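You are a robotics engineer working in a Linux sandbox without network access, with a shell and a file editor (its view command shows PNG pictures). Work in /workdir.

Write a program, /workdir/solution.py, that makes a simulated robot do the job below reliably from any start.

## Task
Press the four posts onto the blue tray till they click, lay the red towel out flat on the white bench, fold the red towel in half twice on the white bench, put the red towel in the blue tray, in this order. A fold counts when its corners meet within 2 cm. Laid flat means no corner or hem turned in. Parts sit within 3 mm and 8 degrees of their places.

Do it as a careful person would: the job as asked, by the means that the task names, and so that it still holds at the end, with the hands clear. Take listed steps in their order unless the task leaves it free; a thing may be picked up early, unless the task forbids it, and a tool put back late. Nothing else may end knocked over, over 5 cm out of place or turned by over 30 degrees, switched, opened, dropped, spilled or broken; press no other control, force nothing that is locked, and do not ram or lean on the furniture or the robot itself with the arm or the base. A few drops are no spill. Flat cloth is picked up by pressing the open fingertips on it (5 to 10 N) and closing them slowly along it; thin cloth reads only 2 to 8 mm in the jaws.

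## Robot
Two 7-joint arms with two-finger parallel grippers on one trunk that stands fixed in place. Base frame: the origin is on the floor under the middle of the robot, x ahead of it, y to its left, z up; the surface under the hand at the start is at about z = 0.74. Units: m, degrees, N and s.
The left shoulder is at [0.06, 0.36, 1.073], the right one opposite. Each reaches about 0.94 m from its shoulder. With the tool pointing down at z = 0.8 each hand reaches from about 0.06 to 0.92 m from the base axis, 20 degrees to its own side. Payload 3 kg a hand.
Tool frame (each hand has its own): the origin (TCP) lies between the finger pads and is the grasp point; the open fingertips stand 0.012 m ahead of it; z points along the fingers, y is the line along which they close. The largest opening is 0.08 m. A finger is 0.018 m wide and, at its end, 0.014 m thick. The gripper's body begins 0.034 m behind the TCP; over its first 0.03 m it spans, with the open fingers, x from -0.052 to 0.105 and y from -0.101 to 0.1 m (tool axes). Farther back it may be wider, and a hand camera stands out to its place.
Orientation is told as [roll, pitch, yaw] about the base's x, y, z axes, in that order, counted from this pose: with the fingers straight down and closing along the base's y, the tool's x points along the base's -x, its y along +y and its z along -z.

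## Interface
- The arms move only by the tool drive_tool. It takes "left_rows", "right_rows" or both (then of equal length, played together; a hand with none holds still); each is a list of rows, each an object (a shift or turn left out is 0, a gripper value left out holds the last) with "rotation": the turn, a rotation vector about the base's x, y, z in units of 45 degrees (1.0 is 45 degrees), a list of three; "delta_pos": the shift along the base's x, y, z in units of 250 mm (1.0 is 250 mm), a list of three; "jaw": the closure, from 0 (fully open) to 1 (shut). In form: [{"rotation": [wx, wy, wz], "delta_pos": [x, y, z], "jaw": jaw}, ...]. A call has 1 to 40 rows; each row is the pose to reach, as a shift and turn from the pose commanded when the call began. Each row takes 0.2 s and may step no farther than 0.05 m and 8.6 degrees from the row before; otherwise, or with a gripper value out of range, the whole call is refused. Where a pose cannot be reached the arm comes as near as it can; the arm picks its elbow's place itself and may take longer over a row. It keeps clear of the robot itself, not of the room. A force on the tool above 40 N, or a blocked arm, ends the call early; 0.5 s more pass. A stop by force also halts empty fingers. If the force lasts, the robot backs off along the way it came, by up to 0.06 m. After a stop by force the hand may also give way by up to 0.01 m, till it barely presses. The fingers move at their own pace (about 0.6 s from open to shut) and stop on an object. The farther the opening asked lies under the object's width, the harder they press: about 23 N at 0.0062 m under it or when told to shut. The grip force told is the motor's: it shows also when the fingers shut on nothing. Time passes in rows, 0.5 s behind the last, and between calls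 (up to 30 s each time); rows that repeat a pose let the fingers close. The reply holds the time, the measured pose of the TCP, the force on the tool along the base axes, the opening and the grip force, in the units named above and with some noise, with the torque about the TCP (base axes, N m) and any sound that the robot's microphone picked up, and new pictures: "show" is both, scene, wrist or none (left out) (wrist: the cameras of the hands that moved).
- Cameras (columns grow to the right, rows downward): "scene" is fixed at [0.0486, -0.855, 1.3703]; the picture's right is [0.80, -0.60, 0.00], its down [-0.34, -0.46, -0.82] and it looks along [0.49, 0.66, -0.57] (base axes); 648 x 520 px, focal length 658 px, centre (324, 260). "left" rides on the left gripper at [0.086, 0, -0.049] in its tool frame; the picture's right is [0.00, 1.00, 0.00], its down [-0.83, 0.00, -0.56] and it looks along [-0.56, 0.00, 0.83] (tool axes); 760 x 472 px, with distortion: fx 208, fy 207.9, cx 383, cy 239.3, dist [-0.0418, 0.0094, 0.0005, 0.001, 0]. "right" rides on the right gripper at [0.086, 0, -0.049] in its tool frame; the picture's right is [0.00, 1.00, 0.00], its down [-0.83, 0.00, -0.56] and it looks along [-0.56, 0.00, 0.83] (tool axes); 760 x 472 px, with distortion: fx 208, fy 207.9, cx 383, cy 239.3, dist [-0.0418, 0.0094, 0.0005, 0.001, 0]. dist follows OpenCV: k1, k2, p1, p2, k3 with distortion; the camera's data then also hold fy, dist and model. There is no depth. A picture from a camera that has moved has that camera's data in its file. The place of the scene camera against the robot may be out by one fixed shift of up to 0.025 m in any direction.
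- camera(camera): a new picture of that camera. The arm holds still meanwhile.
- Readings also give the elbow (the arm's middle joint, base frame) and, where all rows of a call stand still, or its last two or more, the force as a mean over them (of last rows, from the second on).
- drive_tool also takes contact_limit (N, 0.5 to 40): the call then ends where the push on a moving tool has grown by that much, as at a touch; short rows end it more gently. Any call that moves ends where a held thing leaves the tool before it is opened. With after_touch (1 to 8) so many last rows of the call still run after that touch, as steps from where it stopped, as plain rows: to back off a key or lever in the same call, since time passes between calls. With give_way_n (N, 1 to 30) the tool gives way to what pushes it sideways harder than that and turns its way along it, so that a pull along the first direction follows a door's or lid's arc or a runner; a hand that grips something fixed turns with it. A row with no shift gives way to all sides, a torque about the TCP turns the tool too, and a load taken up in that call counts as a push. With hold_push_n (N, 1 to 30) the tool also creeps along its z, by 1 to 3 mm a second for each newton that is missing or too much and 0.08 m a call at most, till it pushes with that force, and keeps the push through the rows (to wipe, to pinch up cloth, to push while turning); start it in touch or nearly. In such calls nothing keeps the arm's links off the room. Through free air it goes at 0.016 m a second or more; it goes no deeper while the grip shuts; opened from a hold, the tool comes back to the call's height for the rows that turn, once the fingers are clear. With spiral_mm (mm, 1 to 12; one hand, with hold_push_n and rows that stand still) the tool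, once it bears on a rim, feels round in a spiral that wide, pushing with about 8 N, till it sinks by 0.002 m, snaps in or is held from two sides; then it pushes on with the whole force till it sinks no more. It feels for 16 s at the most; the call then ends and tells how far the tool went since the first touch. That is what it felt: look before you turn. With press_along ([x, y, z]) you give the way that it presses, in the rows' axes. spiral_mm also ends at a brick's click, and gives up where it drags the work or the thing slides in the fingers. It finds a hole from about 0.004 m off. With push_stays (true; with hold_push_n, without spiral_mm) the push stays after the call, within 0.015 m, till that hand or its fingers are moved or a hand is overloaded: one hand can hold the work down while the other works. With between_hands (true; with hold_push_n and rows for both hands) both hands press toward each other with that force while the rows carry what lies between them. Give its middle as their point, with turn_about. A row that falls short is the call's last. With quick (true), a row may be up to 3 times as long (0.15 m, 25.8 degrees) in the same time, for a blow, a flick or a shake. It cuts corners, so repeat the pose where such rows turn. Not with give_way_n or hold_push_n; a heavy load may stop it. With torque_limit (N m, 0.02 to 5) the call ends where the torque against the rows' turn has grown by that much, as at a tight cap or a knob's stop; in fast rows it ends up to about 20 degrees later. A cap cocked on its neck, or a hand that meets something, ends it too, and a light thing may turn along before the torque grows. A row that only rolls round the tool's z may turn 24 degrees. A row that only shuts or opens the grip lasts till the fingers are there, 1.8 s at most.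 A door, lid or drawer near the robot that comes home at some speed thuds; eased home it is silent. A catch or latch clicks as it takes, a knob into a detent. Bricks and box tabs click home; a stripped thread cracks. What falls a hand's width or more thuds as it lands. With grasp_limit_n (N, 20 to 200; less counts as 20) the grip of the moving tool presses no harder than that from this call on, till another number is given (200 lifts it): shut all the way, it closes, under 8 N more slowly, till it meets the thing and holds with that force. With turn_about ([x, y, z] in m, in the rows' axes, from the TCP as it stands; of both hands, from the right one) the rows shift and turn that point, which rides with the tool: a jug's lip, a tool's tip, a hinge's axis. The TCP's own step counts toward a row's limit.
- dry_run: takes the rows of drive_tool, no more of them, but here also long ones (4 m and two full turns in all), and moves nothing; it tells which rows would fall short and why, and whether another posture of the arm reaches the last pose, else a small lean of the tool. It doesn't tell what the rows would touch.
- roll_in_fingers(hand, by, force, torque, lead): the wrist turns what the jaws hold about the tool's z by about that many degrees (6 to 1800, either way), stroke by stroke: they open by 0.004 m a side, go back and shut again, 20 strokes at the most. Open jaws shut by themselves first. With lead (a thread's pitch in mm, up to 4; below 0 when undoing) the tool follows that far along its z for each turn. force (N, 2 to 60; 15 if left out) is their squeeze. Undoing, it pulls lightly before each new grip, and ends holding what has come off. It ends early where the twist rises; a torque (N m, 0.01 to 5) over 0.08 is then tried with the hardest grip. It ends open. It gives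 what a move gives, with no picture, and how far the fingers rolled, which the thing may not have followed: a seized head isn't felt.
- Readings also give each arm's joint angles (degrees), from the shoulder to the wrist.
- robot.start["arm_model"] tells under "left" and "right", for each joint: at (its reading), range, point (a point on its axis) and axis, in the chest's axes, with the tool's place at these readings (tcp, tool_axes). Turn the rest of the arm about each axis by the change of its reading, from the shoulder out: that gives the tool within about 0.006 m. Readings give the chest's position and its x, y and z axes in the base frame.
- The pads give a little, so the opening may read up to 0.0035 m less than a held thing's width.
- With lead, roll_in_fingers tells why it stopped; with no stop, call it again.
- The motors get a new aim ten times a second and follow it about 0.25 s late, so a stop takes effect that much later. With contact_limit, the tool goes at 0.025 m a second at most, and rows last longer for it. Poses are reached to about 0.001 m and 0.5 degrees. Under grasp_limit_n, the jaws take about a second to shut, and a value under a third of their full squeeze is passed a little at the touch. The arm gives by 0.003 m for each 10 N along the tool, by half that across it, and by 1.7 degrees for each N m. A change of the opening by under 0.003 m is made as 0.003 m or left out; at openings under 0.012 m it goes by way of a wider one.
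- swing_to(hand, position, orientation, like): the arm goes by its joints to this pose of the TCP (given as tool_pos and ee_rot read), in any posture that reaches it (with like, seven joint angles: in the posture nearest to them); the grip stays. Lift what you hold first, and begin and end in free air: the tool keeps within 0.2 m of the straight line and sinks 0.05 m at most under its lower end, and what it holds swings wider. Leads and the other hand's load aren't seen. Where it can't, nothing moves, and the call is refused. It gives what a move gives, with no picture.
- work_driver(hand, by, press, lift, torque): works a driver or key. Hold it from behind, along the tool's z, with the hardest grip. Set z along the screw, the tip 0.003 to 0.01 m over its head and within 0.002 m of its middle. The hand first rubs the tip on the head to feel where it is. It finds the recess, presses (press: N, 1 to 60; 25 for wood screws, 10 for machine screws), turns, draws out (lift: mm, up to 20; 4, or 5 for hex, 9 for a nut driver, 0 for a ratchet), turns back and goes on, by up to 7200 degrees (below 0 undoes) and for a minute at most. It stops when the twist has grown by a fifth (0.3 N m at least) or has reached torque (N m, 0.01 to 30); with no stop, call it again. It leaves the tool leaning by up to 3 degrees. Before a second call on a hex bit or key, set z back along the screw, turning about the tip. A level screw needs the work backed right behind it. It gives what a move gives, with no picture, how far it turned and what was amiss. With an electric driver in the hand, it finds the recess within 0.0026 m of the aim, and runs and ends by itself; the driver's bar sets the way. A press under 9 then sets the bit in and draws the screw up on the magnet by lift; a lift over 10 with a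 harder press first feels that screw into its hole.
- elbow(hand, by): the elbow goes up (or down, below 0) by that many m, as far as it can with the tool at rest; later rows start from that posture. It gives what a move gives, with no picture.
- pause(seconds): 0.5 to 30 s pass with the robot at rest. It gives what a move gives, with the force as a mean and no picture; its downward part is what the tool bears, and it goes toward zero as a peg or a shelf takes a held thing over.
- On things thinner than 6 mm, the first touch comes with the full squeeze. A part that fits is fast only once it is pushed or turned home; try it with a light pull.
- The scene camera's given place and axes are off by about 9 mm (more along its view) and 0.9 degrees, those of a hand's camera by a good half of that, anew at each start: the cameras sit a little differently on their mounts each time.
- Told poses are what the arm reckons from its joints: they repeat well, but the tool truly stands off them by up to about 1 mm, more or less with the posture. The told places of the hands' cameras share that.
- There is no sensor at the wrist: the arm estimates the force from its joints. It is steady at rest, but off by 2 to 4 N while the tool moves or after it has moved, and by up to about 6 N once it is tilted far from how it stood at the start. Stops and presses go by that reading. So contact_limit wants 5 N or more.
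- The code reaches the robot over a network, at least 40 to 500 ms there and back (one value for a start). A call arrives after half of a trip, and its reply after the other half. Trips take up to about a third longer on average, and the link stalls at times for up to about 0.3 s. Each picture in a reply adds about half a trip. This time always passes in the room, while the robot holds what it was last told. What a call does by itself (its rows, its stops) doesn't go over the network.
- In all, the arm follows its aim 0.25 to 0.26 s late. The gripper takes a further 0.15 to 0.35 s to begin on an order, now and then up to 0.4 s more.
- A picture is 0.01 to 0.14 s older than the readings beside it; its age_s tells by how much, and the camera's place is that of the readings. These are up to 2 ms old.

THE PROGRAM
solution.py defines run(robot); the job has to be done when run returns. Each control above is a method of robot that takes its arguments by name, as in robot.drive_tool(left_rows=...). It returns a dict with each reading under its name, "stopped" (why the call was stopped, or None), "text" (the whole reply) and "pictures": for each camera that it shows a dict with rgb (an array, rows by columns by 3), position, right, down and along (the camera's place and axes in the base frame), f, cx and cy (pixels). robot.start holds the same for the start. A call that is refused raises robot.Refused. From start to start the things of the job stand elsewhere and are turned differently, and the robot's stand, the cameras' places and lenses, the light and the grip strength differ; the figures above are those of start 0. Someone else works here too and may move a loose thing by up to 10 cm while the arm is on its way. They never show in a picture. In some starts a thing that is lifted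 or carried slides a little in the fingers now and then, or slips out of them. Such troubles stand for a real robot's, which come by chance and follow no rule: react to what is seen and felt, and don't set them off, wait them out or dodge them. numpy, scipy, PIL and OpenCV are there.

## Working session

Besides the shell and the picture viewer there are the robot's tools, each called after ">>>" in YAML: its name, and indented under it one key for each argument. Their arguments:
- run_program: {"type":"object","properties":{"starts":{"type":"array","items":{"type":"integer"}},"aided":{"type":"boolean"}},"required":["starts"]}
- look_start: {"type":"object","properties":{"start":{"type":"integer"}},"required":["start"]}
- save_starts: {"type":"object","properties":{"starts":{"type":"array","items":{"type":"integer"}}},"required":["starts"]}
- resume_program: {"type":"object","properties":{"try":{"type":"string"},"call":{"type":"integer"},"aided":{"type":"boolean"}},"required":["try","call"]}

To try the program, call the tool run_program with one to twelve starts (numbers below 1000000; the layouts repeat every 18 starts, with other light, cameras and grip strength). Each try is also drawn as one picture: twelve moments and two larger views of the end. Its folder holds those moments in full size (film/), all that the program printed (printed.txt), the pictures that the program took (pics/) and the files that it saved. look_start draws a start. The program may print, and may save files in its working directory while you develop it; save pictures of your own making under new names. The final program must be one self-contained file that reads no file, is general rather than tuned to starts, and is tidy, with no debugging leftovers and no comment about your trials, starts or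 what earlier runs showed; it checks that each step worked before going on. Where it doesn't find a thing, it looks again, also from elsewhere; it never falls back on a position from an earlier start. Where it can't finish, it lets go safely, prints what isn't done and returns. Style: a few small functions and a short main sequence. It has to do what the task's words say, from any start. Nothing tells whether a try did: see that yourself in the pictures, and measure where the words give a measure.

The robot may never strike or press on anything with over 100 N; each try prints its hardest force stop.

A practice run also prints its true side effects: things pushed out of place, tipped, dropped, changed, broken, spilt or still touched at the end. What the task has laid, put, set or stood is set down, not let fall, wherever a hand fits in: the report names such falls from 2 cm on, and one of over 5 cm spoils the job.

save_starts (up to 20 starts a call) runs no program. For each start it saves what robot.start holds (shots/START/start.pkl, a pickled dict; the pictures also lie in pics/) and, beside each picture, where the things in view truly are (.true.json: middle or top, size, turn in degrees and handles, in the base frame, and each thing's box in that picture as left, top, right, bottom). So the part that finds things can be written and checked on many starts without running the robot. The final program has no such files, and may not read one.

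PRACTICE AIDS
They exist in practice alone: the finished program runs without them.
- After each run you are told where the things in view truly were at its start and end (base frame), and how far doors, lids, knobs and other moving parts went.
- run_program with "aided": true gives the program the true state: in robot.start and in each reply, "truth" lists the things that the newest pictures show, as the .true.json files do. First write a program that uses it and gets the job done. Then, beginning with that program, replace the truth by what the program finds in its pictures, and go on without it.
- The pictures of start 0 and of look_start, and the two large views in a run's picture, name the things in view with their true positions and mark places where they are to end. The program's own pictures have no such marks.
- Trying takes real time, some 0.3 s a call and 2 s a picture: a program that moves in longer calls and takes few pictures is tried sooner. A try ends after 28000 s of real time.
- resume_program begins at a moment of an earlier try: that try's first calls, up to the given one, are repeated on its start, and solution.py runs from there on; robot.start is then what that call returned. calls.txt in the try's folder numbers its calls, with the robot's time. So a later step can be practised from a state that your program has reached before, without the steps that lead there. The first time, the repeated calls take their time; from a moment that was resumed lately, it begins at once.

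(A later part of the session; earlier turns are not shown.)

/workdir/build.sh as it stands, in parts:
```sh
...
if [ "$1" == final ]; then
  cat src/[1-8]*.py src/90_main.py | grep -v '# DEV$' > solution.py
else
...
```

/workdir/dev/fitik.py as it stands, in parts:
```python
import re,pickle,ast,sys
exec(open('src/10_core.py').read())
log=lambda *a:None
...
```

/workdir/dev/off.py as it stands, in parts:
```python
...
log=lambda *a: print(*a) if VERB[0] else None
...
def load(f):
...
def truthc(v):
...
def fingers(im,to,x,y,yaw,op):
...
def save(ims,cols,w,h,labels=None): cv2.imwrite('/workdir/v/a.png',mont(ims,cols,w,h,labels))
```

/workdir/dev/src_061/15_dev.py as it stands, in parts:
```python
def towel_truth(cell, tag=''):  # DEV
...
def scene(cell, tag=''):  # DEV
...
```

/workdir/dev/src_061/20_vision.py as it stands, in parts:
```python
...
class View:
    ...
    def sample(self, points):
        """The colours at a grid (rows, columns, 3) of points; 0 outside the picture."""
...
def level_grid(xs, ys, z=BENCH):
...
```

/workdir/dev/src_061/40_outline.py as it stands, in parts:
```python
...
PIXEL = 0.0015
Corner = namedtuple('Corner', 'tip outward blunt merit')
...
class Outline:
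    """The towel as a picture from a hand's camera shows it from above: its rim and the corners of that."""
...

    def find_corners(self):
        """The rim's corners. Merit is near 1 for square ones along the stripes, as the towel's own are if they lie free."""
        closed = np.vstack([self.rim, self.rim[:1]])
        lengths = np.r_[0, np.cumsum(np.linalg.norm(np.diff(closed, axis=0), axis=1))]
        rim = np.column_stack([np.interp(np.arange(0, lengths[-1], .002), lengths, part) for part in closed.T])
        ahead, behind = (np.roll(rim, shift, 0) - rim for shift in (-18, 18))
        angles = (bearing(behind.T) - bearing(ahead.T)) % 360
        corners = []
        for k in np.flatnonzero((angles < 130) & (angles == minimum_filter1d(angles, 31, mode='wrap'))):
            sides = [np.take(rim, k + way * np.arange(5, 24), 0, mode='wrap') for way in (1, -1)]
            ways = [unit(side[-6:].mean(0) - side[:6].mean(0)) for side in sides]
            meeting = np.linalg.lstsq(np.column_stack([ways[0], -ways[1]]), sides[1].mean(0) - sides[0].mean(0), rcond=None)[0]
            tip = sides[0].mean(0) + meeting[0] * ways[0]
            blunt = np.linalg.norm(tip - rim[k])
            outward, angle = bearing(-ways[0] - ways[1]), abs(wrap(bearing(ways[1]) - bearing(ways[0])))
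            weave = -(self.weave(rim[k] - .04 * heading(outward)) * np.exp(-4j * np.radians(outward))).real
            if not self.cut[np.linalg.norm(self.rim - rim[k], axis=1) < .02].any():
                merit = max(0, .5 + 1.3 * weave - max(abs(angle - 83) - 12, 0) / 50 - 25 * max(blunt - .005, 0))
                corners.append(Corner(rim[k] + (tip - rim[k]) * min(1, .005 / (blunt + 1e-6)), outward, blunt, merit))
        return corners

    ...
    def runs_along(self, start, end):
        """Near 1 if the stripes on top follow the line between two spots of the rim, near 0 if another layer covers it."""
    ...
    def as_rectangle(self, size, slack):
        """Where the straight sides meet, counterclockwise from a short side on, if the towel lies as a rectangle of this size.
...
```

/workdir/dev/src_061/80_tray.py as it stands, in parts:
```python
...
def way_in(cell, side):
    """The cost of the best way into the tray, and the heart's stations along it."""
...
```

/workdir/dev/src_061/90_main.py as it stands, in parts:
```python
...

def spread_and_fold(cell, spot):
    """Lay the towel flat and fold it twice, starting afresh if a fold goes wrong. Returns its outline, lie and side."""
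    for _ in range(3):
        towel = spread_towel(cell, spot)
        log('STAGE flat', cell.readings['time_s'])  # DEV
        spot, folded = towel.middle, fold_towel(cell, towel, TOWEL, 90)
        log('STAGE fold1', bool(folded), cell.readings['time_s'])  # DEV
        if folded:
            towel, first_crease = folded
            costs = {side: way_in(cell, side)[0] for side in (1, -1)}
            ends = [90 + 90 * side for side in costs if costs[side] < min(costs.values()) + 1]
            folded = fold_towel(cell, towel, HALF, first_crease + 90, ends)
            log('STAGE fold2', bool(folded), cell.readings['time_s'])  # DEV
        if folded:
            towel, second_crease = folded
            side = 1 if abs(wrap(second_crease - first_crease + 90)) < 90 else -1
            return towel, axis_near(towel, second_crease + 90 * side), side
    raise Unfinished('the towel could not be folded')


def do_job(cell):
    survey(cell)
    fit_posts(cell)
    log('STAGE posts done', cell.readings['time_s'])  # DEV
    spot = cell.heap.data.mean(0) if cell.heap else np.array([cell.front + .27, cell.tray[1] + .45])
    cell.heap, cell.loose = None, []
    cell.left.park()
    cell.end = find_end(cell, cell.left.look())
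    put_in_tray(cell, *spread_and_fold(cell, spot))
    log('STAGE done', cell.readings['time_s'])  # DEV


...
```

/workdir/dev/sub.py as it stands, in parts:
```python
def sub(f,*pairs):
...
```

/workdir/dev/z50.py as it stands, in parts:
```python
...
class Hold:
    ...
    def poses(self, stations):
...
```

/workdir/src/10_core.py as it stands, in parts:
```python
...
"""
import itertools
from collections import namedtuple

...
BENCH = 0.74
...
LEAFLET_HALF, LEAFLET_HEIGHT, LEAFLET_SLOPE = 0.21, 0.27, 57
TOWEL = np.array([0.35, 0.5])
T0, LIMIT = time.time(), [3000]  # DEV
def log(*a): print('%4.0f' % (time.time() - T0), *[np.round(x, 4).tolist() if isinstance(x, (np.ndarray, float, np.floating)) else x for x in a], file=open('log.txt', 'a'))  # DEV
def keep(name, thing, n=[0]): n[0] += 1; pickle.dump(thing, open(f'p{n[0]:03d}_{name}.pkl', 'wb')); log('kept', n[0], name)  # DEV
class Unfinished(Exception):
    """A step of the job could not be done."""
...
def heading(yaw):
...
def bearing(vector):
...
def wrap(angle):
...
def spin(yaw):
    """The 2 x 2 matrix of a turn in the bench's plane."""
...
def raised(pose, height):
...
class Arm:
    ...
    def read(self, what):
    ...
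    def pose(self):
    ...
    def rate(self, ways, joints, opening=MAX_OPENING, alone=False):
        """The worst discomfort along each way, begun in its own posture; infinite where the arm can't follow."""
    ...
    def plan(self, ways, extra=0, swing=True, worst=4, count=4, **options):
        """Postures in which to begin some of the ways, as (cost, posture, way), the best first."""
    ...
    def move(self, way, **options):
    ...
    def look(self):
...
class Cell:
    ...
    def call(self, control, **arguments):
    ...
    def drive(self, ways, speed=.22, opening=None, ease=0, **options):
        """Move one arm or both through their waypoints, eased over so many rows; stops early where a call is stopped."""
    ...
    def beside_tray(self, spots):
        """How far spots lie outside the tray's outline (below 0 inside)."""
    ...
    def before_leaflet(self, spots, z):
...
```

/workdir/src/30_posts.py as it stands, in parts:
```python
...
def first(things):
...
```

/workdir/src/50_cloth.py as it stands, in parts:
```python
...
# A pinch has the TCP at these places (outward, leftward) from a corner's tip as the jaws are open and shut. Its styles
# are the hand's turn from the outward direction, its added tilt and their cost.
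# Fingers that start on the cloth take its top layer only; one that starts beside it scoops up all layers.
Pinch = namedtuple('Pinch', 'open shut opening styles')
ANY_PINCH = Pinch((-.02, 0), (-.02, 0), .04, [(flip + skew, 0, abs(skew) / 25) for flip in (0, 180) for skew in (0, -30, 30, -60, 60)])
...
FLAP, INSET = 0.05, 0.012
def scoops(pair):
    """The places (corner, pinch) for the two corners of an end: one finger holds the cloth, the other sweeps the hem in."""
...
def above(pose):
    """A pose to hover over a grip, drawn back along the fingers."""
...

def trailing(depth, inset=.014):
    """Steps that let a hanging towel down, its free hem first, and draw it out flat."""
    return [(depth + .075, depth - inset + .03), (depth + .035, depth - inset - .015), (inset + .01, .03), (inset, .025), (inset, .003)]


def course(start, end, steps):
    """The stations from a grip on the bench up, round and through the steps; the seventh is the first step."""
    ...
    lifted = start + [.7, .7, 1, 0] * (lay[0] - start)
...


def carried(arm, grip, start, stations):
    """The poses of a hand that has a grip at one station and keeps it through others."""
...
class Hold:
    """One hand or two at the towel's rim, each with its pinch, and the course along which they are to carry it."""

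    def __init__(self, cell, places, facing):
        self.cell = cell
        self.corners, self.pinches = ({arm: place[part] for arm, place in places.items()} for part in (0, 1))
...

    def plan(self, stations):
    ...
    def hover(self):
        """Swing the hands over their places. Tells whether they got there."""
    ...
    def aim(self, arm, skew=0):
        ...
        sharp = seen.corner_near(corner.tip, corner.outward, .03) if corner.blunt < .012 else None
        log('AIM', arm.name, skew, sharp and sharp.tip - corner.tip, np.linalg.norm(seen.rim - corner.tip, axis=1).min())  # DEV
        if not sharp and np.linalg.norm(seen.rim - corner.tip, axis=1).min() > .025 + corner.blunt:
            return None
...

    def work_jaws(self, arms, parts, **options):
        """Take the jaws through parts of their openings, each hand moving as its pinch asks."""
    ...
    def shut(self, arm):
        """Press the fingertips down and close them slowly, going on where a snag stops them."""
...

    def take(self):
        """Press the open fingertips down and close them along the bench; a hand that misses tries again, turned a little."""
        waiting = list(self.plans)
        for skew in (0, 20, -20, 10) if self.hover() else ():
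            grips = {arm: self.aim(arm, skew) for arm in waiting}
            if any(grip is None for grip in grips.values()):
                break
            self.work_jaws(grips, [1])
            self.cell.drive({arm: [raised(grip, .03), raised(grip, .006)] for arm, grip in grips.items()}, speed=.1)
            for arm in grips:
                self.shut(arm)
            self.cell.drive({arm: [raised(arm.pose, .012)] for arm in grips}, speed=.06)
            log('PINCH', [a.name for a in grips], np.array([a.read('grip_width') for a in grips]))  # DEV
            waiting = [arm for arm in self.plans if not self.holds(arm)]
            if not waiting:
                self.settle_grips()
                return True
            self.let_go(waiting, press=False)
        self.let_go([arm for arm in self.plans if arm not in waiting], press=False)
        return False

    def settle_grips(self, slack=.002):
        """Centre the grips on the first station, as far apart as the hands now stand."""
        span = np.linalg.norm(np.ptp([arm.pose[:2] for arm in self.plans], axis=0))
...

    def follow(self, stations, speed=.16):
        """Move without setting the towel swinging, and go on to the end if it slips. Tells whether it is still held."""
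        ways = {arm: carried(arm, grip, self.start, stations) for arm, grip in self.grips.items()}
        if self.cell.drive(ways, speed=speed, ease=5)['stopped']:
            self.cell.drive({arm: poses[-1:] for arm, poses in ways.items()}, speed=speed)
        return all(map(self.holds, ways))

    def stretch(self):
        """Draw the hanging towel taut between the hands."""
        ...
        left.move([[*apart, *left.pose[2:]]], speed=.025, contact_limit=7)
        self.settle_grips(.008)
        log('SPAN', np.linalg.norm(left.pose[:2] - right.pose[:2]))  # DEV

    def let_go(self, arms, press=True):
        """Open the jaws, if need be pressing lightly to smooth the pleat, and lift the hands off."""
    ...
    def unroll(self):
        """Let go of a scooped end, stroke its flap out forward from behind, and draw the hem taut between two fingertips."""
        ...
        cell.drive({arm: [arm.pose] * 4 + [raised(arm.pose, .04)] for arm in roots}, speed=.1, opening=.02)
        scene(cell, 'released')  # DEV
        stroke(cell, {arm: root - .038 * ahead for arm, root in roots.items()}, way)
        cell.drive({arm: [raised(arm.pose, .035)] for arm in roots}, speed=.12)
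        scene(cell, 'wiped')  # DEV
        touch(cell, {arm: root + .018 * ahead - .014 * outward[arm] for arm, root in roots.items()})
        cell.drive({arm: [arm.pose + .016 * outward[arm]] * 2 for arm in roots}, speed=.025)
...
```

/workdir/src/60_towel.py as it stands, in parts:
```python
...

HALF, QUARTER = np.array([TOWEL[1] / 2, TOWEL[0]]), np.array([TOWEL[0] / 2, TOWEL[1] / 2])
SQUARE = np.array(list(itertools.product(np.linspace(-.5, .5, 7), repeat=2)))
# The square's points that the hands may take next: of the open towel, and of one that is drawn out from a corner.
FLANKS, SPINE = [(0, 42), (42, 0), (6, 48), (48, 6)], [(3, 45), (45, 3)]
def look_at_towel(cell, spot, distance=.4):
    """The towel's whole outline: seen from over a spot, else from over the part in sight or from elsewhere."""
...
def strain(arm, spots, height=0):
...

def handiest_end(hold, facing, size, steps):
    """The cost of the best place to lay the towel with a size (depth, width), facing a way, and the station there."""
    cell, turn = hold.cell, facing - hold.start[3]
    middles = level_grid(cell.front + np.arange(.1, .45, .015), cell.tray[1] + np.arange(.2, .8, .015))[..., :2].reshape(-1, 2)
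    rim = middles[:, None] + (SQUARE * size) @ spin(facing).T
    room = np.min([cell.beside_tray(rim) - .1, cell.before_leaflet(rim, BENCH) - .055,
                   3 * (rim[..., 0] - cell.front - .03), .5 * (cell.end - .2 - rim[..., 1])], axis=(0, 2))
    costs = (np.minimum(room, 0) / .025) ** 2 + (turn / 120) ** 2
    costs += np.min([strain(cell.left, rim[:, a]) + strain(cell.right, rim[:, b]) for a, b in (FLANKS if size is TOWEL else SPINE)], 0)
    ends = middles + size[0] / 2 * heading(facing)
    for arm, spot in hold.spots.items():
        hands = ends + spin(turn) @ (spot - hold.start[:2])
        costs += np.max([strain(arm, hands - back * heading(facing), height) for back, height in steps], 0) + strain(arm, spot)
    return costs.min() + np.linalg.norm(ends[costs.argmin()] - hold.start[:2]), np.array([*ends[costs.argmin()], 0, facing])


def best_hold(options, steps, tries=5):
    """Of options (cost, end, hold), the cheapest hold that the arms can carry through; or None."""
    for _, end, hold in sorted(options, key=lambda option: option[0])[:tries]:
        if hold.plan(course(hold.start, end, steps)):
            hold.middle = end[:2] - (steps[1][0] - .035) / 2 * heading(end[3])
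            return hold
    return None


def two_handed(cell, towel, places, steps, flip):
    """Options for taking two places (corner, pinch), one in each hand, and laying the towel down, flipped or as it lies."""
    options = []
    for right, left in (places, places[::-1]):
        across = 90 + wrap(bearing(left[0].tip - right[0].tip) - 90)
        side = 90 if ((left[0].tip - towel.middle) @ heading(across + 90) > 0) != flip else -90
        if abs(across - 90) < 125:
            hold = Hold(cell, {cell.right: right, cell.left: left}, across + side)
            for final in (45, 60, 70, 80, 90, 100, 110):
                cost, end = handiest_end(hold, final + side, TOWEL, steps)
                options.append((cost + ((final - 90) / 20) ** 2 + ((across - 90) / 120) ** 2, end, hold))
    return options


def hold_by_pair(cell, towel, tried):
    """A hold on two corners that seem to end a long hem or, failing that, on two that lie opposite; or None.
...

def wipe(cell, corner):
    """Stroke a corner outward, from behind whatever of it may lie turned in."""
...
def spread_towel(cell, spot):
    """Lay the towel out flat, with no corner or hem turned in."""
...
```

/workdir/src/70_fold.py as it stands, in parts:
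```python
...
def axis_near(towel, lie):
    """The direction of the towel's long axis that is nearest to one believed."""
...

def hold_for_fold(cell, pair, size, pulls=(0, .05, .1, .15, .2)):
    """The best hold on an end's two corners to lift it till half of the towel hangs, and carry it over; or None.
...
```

View /workdir/v/a.png

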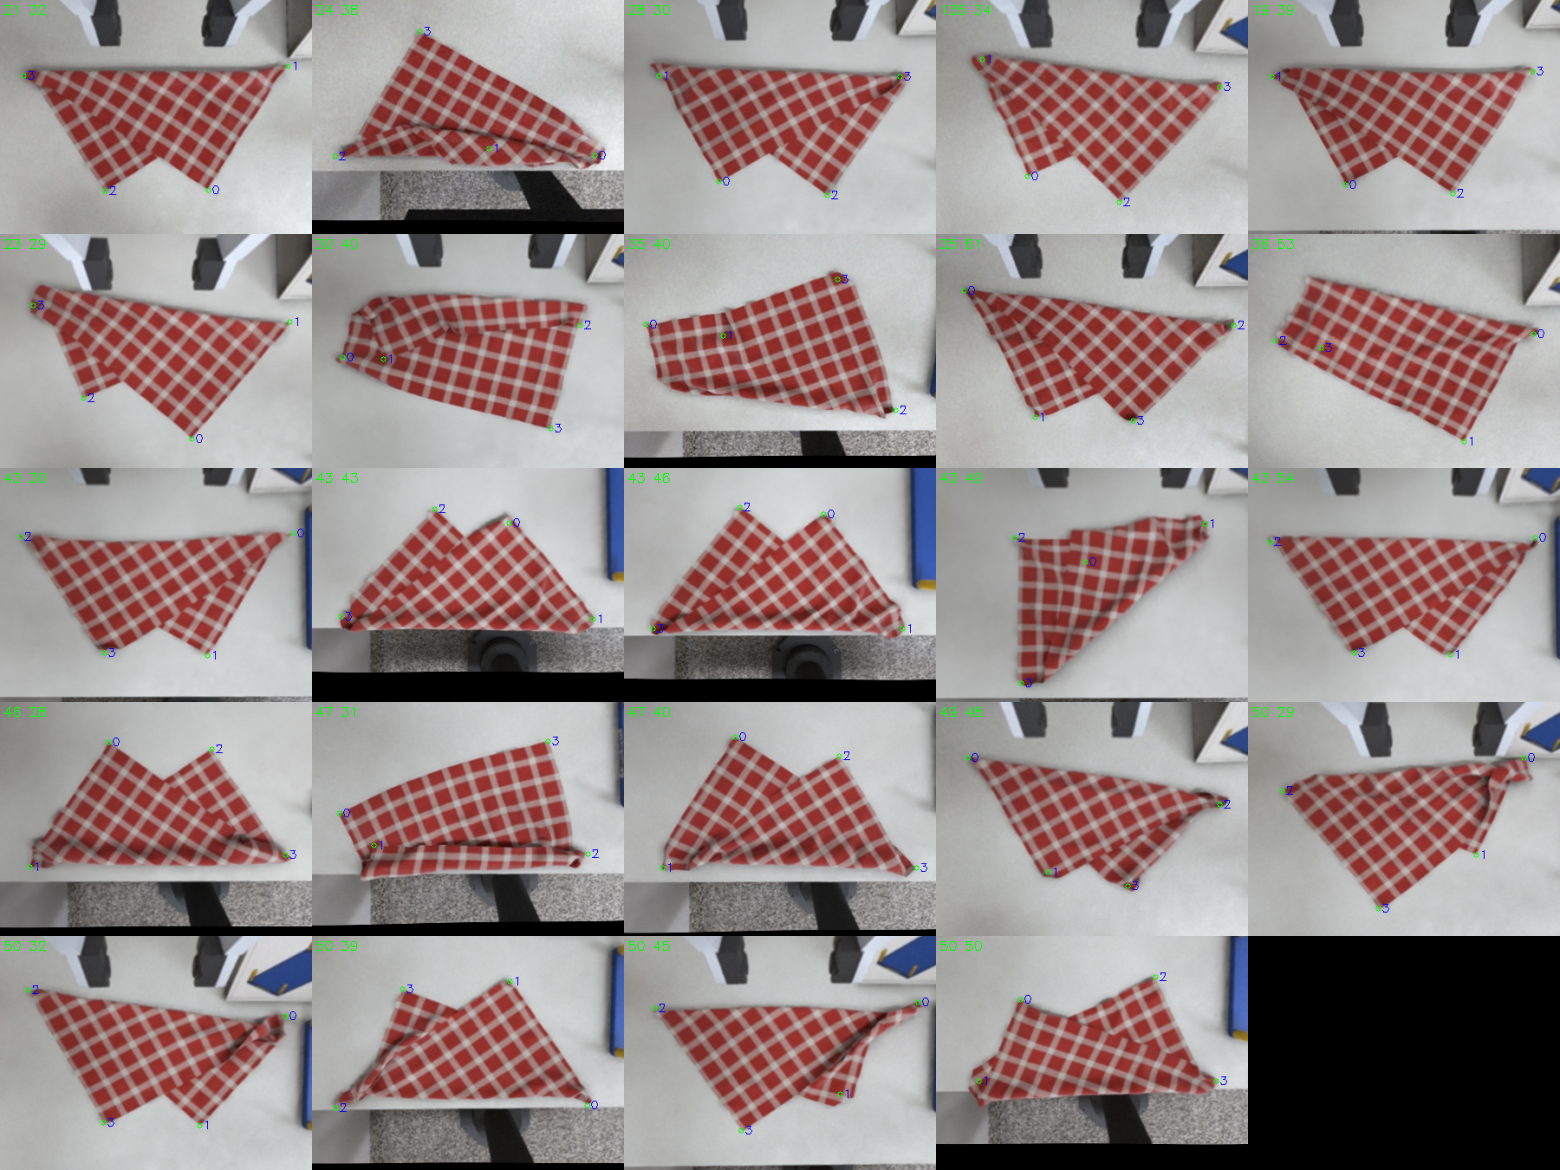

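```bash
cd /workdir && cat > dev/tT.py <<'EOF'
exec(open('/workdir/dev/off.py').read())
ims=[];labs=[]
for d in sorted(glob.glob('/workdir/runs/06[15]_*')):
    st=int(d.split('start')[1]); L=open(d+'/log.txt').read().split('\n')
    i=[i for i,l in enumerate(L) if 'STAGE flat' in l]
    if not i: continue
    k=[x for x in L[:i[0]] if ' kept ' in x][-1].split(); v=load(d+'/p%03d_%s.pkl'%(int(k[2]),k[3])); c=truthc(v); c[:,2]=.743
    u,w=np.meshgrid(np.linspace(-.05,1.05,386),np.linspace(-.04,1.04,541),indexing='ij'); u=u[...,None]; w=w[...,None]
    P=(c[0]*(1-u)+c[1]*u)*(1-w)+(c[3]*(1-u)+c[2]*u)*w; im=v.sample(P); red=np.log((im[...,0]+1)/(im[...,1]+1))
    res=[]
    for prof,x in((red[:,60:-60].mean(1),(u[:,0,0]-.5)*350),(red[60:-60].mean(0),(w[0,:,0]-.5)*500)):
        m=np.abs(x)<x.max()-45; Ps=np.arange(44,56,.1); Z=[(-(prof[m]-prof[m].mean())*np.exp(2j*np.pi*x[m]/p)).mean() for p in Ps]; b=np.argmax(np.abs(Z))
        res.append('P %.1f white at %5.1f'%(Ps[b],np.angle(Z[b])*Ps[b]/2/np.pi))
    print(st,*res); ims.append(np.ascontiguousarray(np.clip(im*200/np.percentile(im,85),0,255).astype(np.uint8)[...,::-1])); labs.append(str(st))
save(ims[:6],3,520,371,labs[:6])
EOF
python3 dev/tT.py
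```

```text
21 P 50.0 white at   8.6 P 47.7 white at   6.2
22 P 49.6 white at   8.6 P 48.1 white at   7.0
24 P 49.9 white at  10.7 P 48.6 white at   3.7
25 P 49.2 white at   8.9 P 48.1 white at   5.8
28 P 49.9 white at   2.8 P 48.7 white at   8.9
29 P 48.4 white at   2.2 P 48.5 white at   8.3
31 P 49.4 white at  10.1 P 48.3 white at   8.0
32 P 50.2 white at   8.9 P 48.2 white at   6.8
33 P 48.8 white at   3.7 P 49.1 white at   1.9
34 P 49.2 white at   4.3 P 48.7 white at   8.0
135 P 49.7 white at   8.0 P 47.9 white at   9.4
19 P 48.5 white at   1.6 P 48.0 white at   7.2
23 P 51.9 white at  -8.3 P 48.6 white at  11.1
26 P 48.8 white at   4.2 P 47.9 white at  11.2
30 P 51.9 white at   7.5 P 49.3 white at   5.2
36 P 48.9 white at   0.8 P 49.0 white at  11.5
46 P 49.6 white at   7.2 P 48.0 white at   6.0
47 P 50.0 white at   5.4 P 47.9 white at   6.7
```

View /workdir/v/a.png

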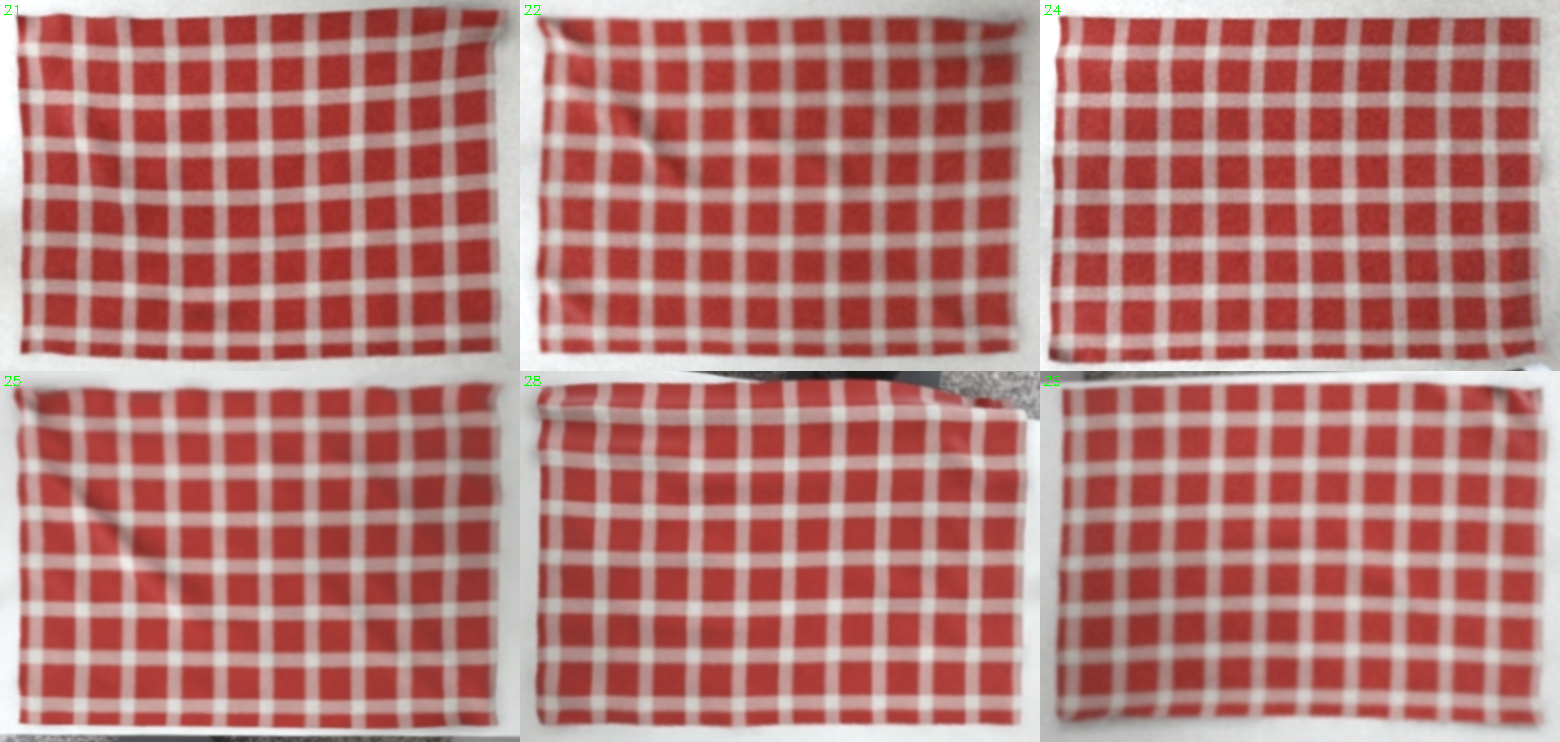

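```bash
cd /workdir && cp -r src dev/src_078 && cat dev/sub.py && python3 - <<'EOF'
exec(open('/workdir/dev/sub.py').read())
import os; os.chdir('/workdir')
s=open('src/10_core.py').read()
s=s.replace("TOWEL = np.array([0.35, 0.5])\n","TOWEL = np.array([0.35, 0.5])\nPLAID, STRIPE = 0.049, 0.015  # the pitch and width of its white stripes; each of its midlines is the edge of one\n")
s=s.replace("import itertools\n","import copy\nimport itertools\n")
open('src/10_core.py','w').write(s)

s=open('src/40_outline.py').read()
s=s.replace('''    def find_corners(self):''','''    def stripe_near(self, spot, way, length):
        """How far from a spot, going one way, the middle of the nearest white stripe lies; judged over a length of it."""
        ahead, aside = ((self.origin + PIXEL * np.argwhere(self.stripes) - spot) @ spin(way)).T
        slopes = (self.stripes[self.stripes != 0] * np.exp(-1j * np.radians(way))).real
        wave = slopes * np.exp(2j * np.pi * ahead / PLAID - (ahead / PLAID) ** 2 - (2 * aside / length) ** 2)
        return np.angle(wave.sum() / 1j) * PLAID / (2 * np.pi)

    def off_rim(self, spot):
        return np.linalg.norm(self.rim - spot, axis=1).min()

    def find_corners(self):''')
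open('src/40_outline.py','w').write(s)

s=open('src/50_cloth.py').read()
s=s.replace('''# are the hand's turn from the outward direction, its added tilt and their cost.''','''# are the hand's turn from the outward direction, its added tilt and their cost. The hand then rises by the lift.''')
s=s.replace("Pinch = namedtuple('Pinch', 'open shut opening styles')","Pinch = namedtuple('Pinch', 'open shut opening styles lift', defaults=[.012])")
a=s.index('def trailing('); b=s.index('def course(')
s=s[:a]+'''def trailing(depth):
    """Steps that let a hanging towel down, its free end first, and draw it out."""
    return [(depth + .08, depth + .04), (depth + .04, depth - .015), (.01, .03), (0, .006)]


def swinging(depth):
    """Steps that swing a hanging towel out behind the hands and set it down nearly flat, so that its layers don't shift."""
    run, back = .08 + .4 * depth, .172 if depth < .3 else .22
    return [(run, depth + .04), (run - .13, depth + .03), (run - .13 + back, depth + .015), (.02, .006), (0, .006)]


'''+s[b:]
s=s.replace('''        log('AIM', arm.name, skew, sharp and sharp.tip - corner.tip, np.linalg.norm(seen.rim - corner.tip, axis=1).min())  # DEV
        if not sharp and np.linalg.norm(seen.rim - corner.tip, axis=1).min() > .025 + corner.blunt:''','''        log('AIM', arm.name, skew, sharp and sharp.tip - corner.tip, seen.off_rim(corner.tip))  # DEV
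        if not sharp and seen.off_rim(corner.tip) > .025 + corner.blunt:''')
a=s.index('    def take(self):'); b=s.index('    def settle_grips(')
s=s[:a]+'''    def take(self):
        """Pinch the towel with one hand after the other; a hand that misses tries again."""
        waiting = sorted(self.plans, key=lambda arm: -self.pinches[arm].lift)
        for skew in self.skews if self.hover() else ():
            grips = {arm: self.aim(arm, skew) for arm in waiting}
            if any(grip is None for grip in grips.values()):
                break
            self.work_jaws(grips, [1])
            self.cell.drive({arm: [raised(grip, .045)] for arm, grip in grips.items()})
            for arm, grip in grips.items():
                arm.move([raised(grip, .025), raised(grip, .006)], speed=.1)
                self.shut(arm)
                arm.move([raised(arm.pose, self.pinches[arm].lift)], speed=.06)
            log('PINCH', [a.name for a in grips], np.array([a.read('grip_width') for a in grips]))  # DEV
            waiting = [arm for arm in self.plans if not self.holds(arm)]
            if not waiting:
                self.settle_grips()
                return True
            self.let_go(waiting, press=False)
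        self.let_go([arm for arm in self.plans if arm not in waiting], press=False)
        return False

'''+s[b:]
s=s.replace('''    """One hand or two at the towel's rim, each with its pinch, and the course along which they are to carry it."""

''','''    """One hand or two at the towel's rim, each with its pinch, and the course along which they are to carry it."""
    skews = (0, 20, -20, 10)  # the hand's turn at each try

''')
s=s.replace('''    def follow(self, stations, speed=.16):''','''    def follow(self, stations, speed, quick=False):''')
s=s.replace('''        if self.cell.drive(ways, speed=speed, ease=5)['stopped']:
            self.cell.drive({arm: poses[-1:] for arm, poses in ways.items()}, speed=speed)
        return all(map(self.holds, ways))
''','''        if self.cell.drive(ways, speed=speed, **({'quick': True} if quick else {'ease': 4}))['stopped']:
            self.cell.drive({arm: poses[-1:] for arm, poses in ways.items()})
        return all(map(self.holds, ways))

    def hang(self):
        return self.follow(self.stations[:7], .22)

    def lay(self):
        """Let the hanging towel come to rest, then take it briskly through the steps."""
        self.cell.call('pause', seconds=.7)
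        towel_truth(self.cell, 'hung')  # DEV
        return self.follow(self.stations[7:], .46, quick=True)
''')
s=s.replace('''        """Move without setting the towel swinging, and go on to the end if it slips. Tells whether it is still held."""''','''        """Carry the towel through stations, and go on to the end if it slips. Tells whether it is still held."""''')
s=s.replace('''        self.settle_grips(.008)
''','''        self.settle_grips(.008)
        self.follow(self.stations[6:7], .1)
''')
s=s.replace('''        scene(cell, 'released')  # DEV
''','').replace('''        scene(cell, 'wiped')  # DEV
''','')
open('src/50_cloth.py','w').write(s)

s=open('src/60_towel.py').read()
a=s.index('HALF, QUARTER'); b=s.index('SQUARE =')
s=s[:a]+'QUARTER = TOWEL / 2\n'+s[b:]
a=s.index('def handiest_end('); b=s.index('def wipe(')
s=s[:a]+'''def handiest_end(hold, facing, size, steps):
    """The cost of the best place to lay the towel with a size (depth, width), facing a way, and the station there."""
    cell, turn = hold.cell, facing - hold.start[3]
    middles = level_grid(cell.front + np.arange(.1, .45, .015), cell.tray[1] + np.arange(.2, .8, .015))[..., :2].reshape(-1, 2)
    rim = middles[:, None] + (SQUARE * size) @ spin(facing).T
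    swung = rim + .45 * size[0] * (len(hold.spots) - 1) * heading(facing)
    room = np.min([cell.beside_tray(rim) - .1, cell.before_leaflet(rim, BENCH) - .055,
                   cell.beside_tray(swung) - .01, cell.before_leaflet(swung, BENCH + .1) - .02,
                   3 * (rim[..., 0] - cell.front - .04), .5 * (cell.end - .2 - rim[..., 1])], axis=(0, 2))
    costs = (np.minimum(room, 0) / .025) ** 2 + (turn / 120) ** 2
    costs += np.min([strain(cell.left, rim[:, a]) + strain(cell.right, rim[:, b]) for a, b in (FLANKS if size is TOWEL else SPINE)], 0)
    ends = middles + (size[0] / 2 - .014) * heading(facing)
    for arm, spot in hold.spots.items():
        hands = ends + spin(turn) @ (spot - hold.start[:2])
        costs += np.max([strain(arm, hands - back * heading(facing), height) for back, height in steps], 0) + strain(arm, spot)
    return costs.min() + np.linalg.norm(ends[costs.argmin()] - hold.start[:2]), np.array([*ends[costs.argmin()], 0, facing])


def best_hold(options, tries=8):
    """Of options (cost, end, steps, hold), the hold that the arms can carry through at the least cost; or None."""
    best, least = None, np.inf
    for cost, end, steps, hold in sorted(options, key=lambda option: option[0])[:tries]:
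        hold = copy.copy(hold)
        if cost + 1.5 < least and hold.plan(course(hold.start, end, steps)) and cost + hold.cost < least:
            best, least = hold, cost + hold.cost
            hold.middle = end[:2] - (steps[0][1] - .05) / 2 * heading(end[3])
    return best


def both_hands(cell, places):
    """The ways to share two places (corner, pinch) between the hands: the bearing from the right hand to the left, and who takes which."""
    for right, left in (places, places[::-1]):
        across = 90 + wrap(bearing(left[0].tip - right[0].tip) - 90)
        if abs(across - 90) < 125:
            yield across, {cell.right: right, cell.left: left}


def spreading(cell, towel, places, depth, flip):
    """Options for taking two places, one in each hand, and laying the towel down; if asked, on its other face."""
    options, steps = [], swinging(depth)
    for (across, shared), side in itertools.product(both_hands(cell, places), (90, -90)):
        hold = Hold(cell, shared, across + side)
        if not flip or (hold.start[:2] - towel.middle) @ heading(across + side) < 0:
            for final in (45, 60, 75, 90, 105):
                cost, end = handiest_end(hold, final + side, TOWEL, steps)
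                options.append((cost + ((final - 90) / 20) ** 2 + ((across - 90) / 120) ** 2, end, steps, hold))
    return options


def hold_by_pair(cell, towel, tried):
    """A hold on two corners that seem to end a long hem or, failing that, on two that lie opposite; or None.
    A layer that lies over the hem can fall open only if the towel is flipped."""
    ranked = []
    for pair in itertools.combinations(towel.corners, 2):
        poorer, better = sorted(pair, key=lambda corner: corner.merit)
        line = better.tip - poorer.tip
        span, merit, along = np.linalg.norm(line), poorer.merit + better.merit, towel.runs_along(poorer.tip, better.tip)
        repeats = sum(all(np.linalg.norm(spots - corner.tip, axis=1).min() < .05 for corner in pair) for spots in tried)
        if 20 < abs(wrap(better.outward - bearing(line))) < 70 and .43 < span < .54 and better.merit + max(along, .3) > .85:
            ranked.append((.5 * merit + 3 * along - 15 * abs(span - TOWEL[1]) - 1.5 * repeats, pair, along < .5 or repeats > 1))
        elif span > .5:
            ranked.append((.5 * merit + 5 * (span - .6) - .3 * repeats, pair, False))
    log('PAIRS', [(round(float(m), 2), np.round([c.tip for c in p], 2).tolist(), bool(f)) for m, p, f in ranked])  # DEV
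    return first(best_hold(spreading(cell, towel, [(corner, ANY_PINCH) for corner in pair], TOWEL[0] - .014, flip))
                 for score, pair, flip in sorted(ranked, key=lambda item: -item[0])[:4] if score > -.4)


def hold_by_one(cell, towel, tried):
    """A hold on the likeliest of the towel's own corners, or on any spot of its rim; or None."""
    spots = towel.rim[::len(towel.rim) // 8]
    corners = towel.corners + [Corner(spot, bearing(spot - towel.middle), 0, -1) for spot in spots]
    steps, size = trailing(.56), np.array([.58, .2])

    def promise(corner):
        repeats = sum(np.linalg.norm(spots - corner.tip, axis=1).min() < .04 for spots in tried)
        return corner.merit + np.linalg.norm(corner.tip - towel.middle) - .5 * repeats

    for corner in sorted(corners, key=promise, reverse=True):
        holds = [Hold(cell, {arm: (corner, ANY_PINCH)}, corner.outward) for arm in (cell.left, cell.right)]
        hold = best_hold([(*handiest_end(hold, corner.outward + wrap(facing - corner.outward), size, steps), steps, hold)
                          for hold in holds for facing in (-105, -90, -75, 75, 90, 105)], 5)
        if hold:
            return hold
    return None


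def lay_out(cell, towel, tried):
    """Hang the towel up and lay it down more open. Hung by one corner it shows the opposite one; hung by these, the others."""
    hold = hold_by_pair(cell, towel, tried) or hold_by_one(cell, towel, tried)
    if hold is None:
        raise Unfinished('the towel lies out of reach')
    if not hold.take():
        tried.append(np.array([*hold.spots.values()]))
        return towel.middle
    if hold.hang() and len(hold.grips) == 2:
        hold.stretch()
    if hold.lay():
        tried.append(np.array([arm.pose[:2] for arm in hold.grips]))
    hold.let_go(hold.grips)
    return hold.middle


def turn_over(cell, towel, corners):
    """Lay the open towel down on its other face, which brings what was tucked under to the top. Tells where it lies then."""
    options = [(cost + 40 * (pair[0].blunt + pair[1].blunt), *rest) for pair in (corners[1:3], [corners[3], corners[0]])
               for cost, *rest in spreading(cell, towel, scoops(pair), TOWEL[0] - FLAP, True)]
    hold = best_hold(options, 14)
    if hold is None or not hold.take():
        return None
    hold.hang()
    hold.lay()
    hold.unroll()
    return hold.middle


'''+s[b:]
open('src/60_towel.py','w').write(s)

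s=open('src/70_fold.py').read()
a=s.index('def hold_for_fold(')
s=s[:a]+'''def side_pinch(opening, inset, lift):
    """A pinch that closes along a side of the towel."""
    styles = [(turn, tilt, abs(tilt) / 40) for turn in (0, 180) for tilt in (0, -12, 12, -24)]
    return Pinch((-inset, 0), (-inset, 0), opening, styles, lift)


# The closed side of a folded towel is lifted first: that raises a ridge in both layers, which the other hand can pinch.
HEM_PINCH, CLOSED_PINCH, OPEN_PINCH = side_pinch(.04, .016, .012), side_pinch(.07, .016, .04), side_pinch(.06, .012, .03)
# The half that lands underneath falls a little short, so the towel is pinched this far behind its midline.
SETBACKS = {HEM_PINCH: .002, CLOSED_PINCH: .003, OPEN_PINCH: .005}


class CreaseHold(Hold):
    """A hold on both ends of the crease that is to be made. Hung from these, the towel folds by its own weight."""
    skews = (0,)

    def __init__(self, cell, places, facing, towel, corners):
        super().__init__(cell, places, facing)
        self.tips = np.array([corner.tip for corner in corners])
        self.stripe = np.copysign(STRIPE / 2, towel.stripe_near(self.start[:2], facing, .3))
        self.bias = dict.fromkeys(places, 0)  # DEV
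        log('STRIPE', facing, towel.stripe_near(self.start[:2], facing, .3))  # DEV

    def aim(self, arm, skew=0):
        """The pose at which a hand meets the midline, found by the stripes; None if the towel has been moved."""
        side, pinch, planned, facing = self.corners[arm], self.pinches[arm], self.plans[arm][2][1], self.start[3]
        seen, inward = Outline(self.cell, arm.look(), side.tip), -heading(side.outward)
        ends = sorted(self.tips, key=lambda tip: tip @ inward)[:2]
        log('AIM ends', arm.name, np.array([seen.off_rim(spot) for spot in (side.tip, *ends)]))  # DEV
        if max(map(seen.off_rim, (side.tip, *ends))) > .028:
            return None
        astray = seen.stripe_near(side.tip + .025 * inward + self.stripe * heading(facing), facing, .05)
        log('ASTRAY', arm.name, astray, self.bias[arm]); astray += self.bias[arm]  # DEV
        beside = seen.rim[np.linalg.norm(seen.rim - side.tip, axis=1) < .04]
        spot = side.tip + (np.median((beside - side.tip) @ inward) - pinch.open[0]) * inward
        return np.array([*(spot + (astray - SETBACKS[pinch]) * heading(facing)), *planned[2:]])

    def set_down(self):
        """Open the jaws a little, and tip the pinched crease over forward with the rear fingers."""
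        ahead = np.r_[.025 * heading(self.stations[-1, 3]), 0, 0, 0]
        self.cell.drive({arm: [arm.pose] * 4 + [raised(arm.pose + ahead, .003), raised(arm.pose + ahead, .04), above(arm.pose)]
                         for arm in self.grips}, speed=.1, opening=.02)


def folding(cell, towel, corners, size, closed, turns):
    """Options for halving a towel of a size (width, length) by the middles of its long sides.
    If it is folded already, closed is the direction of its closed side; each turn from that to the new crease has its cost."""
    places, options, half = [], [], size[::-1] * [.5, 1]
    for a, b in (corners[1:3], [corners[3], corners[0]]):
        outward = bearing(b.tip - a.tip) - 90
        pinch = HEM_PINCH if closed is None else CLOSED_PINCH if abs(wrap(outward - closed)) < 90 else OPEN_PINCH
        places.append((Corner((a.tip + b.tip) / 2, outward, 0, 1), pinch))
    steps = swinging(half[0] - .018)
    for (across, shared), side in itertools.product(both_hands(cell, places), (90, -90)):
        hold = CreaseHold(cell, shared, across + side, towel, corners)
        hold.size = np.sort(half)
        for final in np.arange(-15, 200, 15):
            if abs(final - across) < 70:
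                cost, end = handiest_end(hold, final + side, half, steps)
                cost += 1.5 * heading(final)[1] ** 2 if closed is None else turns[np.sign(wrap(across + side - closed))]
                options.append((cost + ((final - 90) / 90) ** 2, end, steps, hold))
    return options


def hold_for_fold(cell, towel, size, closed, turns):
    """The best hold for the next fold; or None. The first may also halve the towel's width, if need be."""
    corners = towel.as_rectangle(size, .04)
    if corners is None:
        return None
    hold = best_hold(folding(cell, towel, corners, size, closed, turns), 12)
    if hold is None and closed is None:
        hold = best_hold(folding(cell, towel, corners[1:] + corners[:1], size[::-1], closed, turns), 12)
    return hold


def fold_towel(cell, towel, size, closed=None, turns=None):
    """Fold the towel in half. Returns its outline and the hold that made the fold, or None."""
    for _ in range(4):
        hold = hold_for_fold(cell, towel, size, closed, turns)
        if hold is None:
            return None
        if closed is None: dev_bias(cell, hold)  # DEV
        if hold.take():
            towel_truth(cell, 'taken')  # DEV
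            hold.hang()
            if closed is not None: dev_landings(cell, hold)  # DEV
            held = hold.lay()
            scene(cell, 'laid %.1f' % hold.stations[-1, 3])  # DEV
            hold.set_down()
            for a in hold.grips: a.look()  # DEV
            towel = look_at_towel(cell, hold.middle, .33)
            return (towel, hold) if held and towel.as_rectangle(hold.size, .03) else None
        towel = look_at_towel(cell, towel.middle)
    return None


'''
s=s.replace("styles = [(turn, tilt, abs(tilt) / 40) for turn in (0, 180) for tilt in (0, -12, 12, -24)]\n    return Pinch((-inset","styles = tuple((turn, tilt, abs(tilt) / 40) for turn in (0, 180) for tilt in (0, -12, 12, -24))\n    return Pinch((-inset")
open('src/70_fold.py','w').write(s)

s=open('src/90_main.py').read()
a=s.index('def spread_and_fold('); b=s.index('def do_job(')
s=s[:a]+'''def spread_and_fold(cell, spot):
    """Lay the towel flat and fold it twice, starting afresh if a fold goes wrong. Returns its outline, lie and side."""
    for _ in range(3):
        towel = spread_towel(cell, spot)
        log('STAGE flat', cell.readings['time_s'])  # DEV
        spot, folded = towel.middle, fold_towel(cell, towel, TOWEL)
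        log('STAGE fold1', bool(folded), cell.readings['time_s'])  # DEV
        if folded:
            towel, hold = folded
            closed, wide = hold.stations[-1, 3], hold.size[1] < TOWEL[1]
            sides = {turn: -turn if wide else turn for turn in (1, -1)}
            folded = fold_towel(cell, towel, hold.size, closed, {turn: min(way_in(cell, side)[0], 3) for turn, side in sides.items()})
            log('STAGE fold2', bool(folded), cell.readings['time_s'])  # DEV
        if folded:
            towel, hold = folded
            side = sides[np.sign(wrap(hold.start[3] - closed))]
            return towel, axis_near(towel, hold.stations[-1, 3] + 90 * side * wide), side
    raise Unfinished('the towel could not be folded')


'''+s[b:]
open('src/90_main.py','w').write(s)

s=open('src/15_dev.py').read()
s=s.rstrip('\n')+'\n'+''.join(l+'  # DEV\n' for l in '''def dev_bias(cell, hold):
    a = .003 * (int(1e4 * cell.left.zero.sum()) % 3 - 1); log('BIAS', a, hold.start[3])
    hold.bias = {arm: a * np.sign((hold.spots[arm] - hold.start[:2]) @ heading(hold.start[3] + 90)) for arm in hold.spots}
def dev_landings(cell, hold):
    st = hold.stations; u = heading(st[-1, 3]); d = (st[6:, :2] - st[6, :2]) @ u; rev = st[6:].copy(); rev[:, :2] += np.outer(d.min() + d.max() - 2 * d, u)
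    ok = all(np.isfinite(a.rate(np.array([carried(a, g, hold.start, [st[6], *rev])]), a.read('joint angles')[None], .02, alone=True)[0]) for a, g in hold.grips.items())
    hold.lay(); scene(cell, 'first %.1f' % st[-1, 3])
    if ok:
        hold.follow([st[-1] + [0, 0, .14, 0], rev[0]], .2); cell.call('pause', seconds=.7); towel_truth(cell, 'hung'); hold.follow(rev[1:], .46, quick=True); scene(cell, 'reverse %.1f' % (st[-1, 3] + 180))
    hold.follow([(rev if ok else st)[-1] + [0, 0, .14, 0], st[6]], .2)'''.split('\n'))
open('src/15_dev.py','w').write(s)
EOF
./build.sh; grep -n "def first" src/*.py; cat dev/tO.py | head -60
```

```text
def sub(f,*pairs):
    f='/workdir/src/'+f; s=open(f).read()
    for a,b in zip(pairs[::2],pairs[1::2]):
        assert s.count(a)==1,(f,a,s.count(a)); s=s.replace(a,b)
    open(f,'w').write(s)
def cut(f,a,b,new):
    f='/workdir/src/'+f; s=open(f).read(); i=s.index(a); j=s.index(b,i) if b else len(s)
    open(f,'w').write(s[:i]+new+s[j:])
1678 solution.py
src/30_posts.py:3:def first(things):
src=open('/workdir/dev/tG.py').read().split("if __name__")[0]; exec(src)
L=[]
log=lambda *a: L.append(a)
def code(c,pair,size,pull):
    L.clear(); h=hold_for_fold(c,pair,size,(pull,))
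    if h: return '%d'%min(h.cost,9)
    if not L: return 'x'
    if any(l[0]=='TOO NEAR' for l in L): return 'N'
    return [l for l in L if l[0]=='plan'][-1][1][0].upper()
for st in map(int,sys.argv[1:]):
    c=cellof(st); print('layout',st,c.front,c.tray.round(2),c.leaflet.round(2))
    for lie in (70,80,90,100):
      for x in (.19,.23,.27):
        s='%3d x%.2f '%(lie,x)
        for y in (.44,.48,.52,.56,.6):
            t=Fake(np.array([c.front+x,c.tray[1]+y]),lie,TOWEL)
            s+=' | '+('!' if room_for(c,t.middle+(SQUARE*TOWEL[::-1])@spin(lie).T)<0 else ' ')+''.join(code(c,t.corners[2:],TOWEL,p) for p in (0,.05,.1,.15))+' '+code(c,t.corners[:2],TOWEL,0)
        print(s,flush=True)
```

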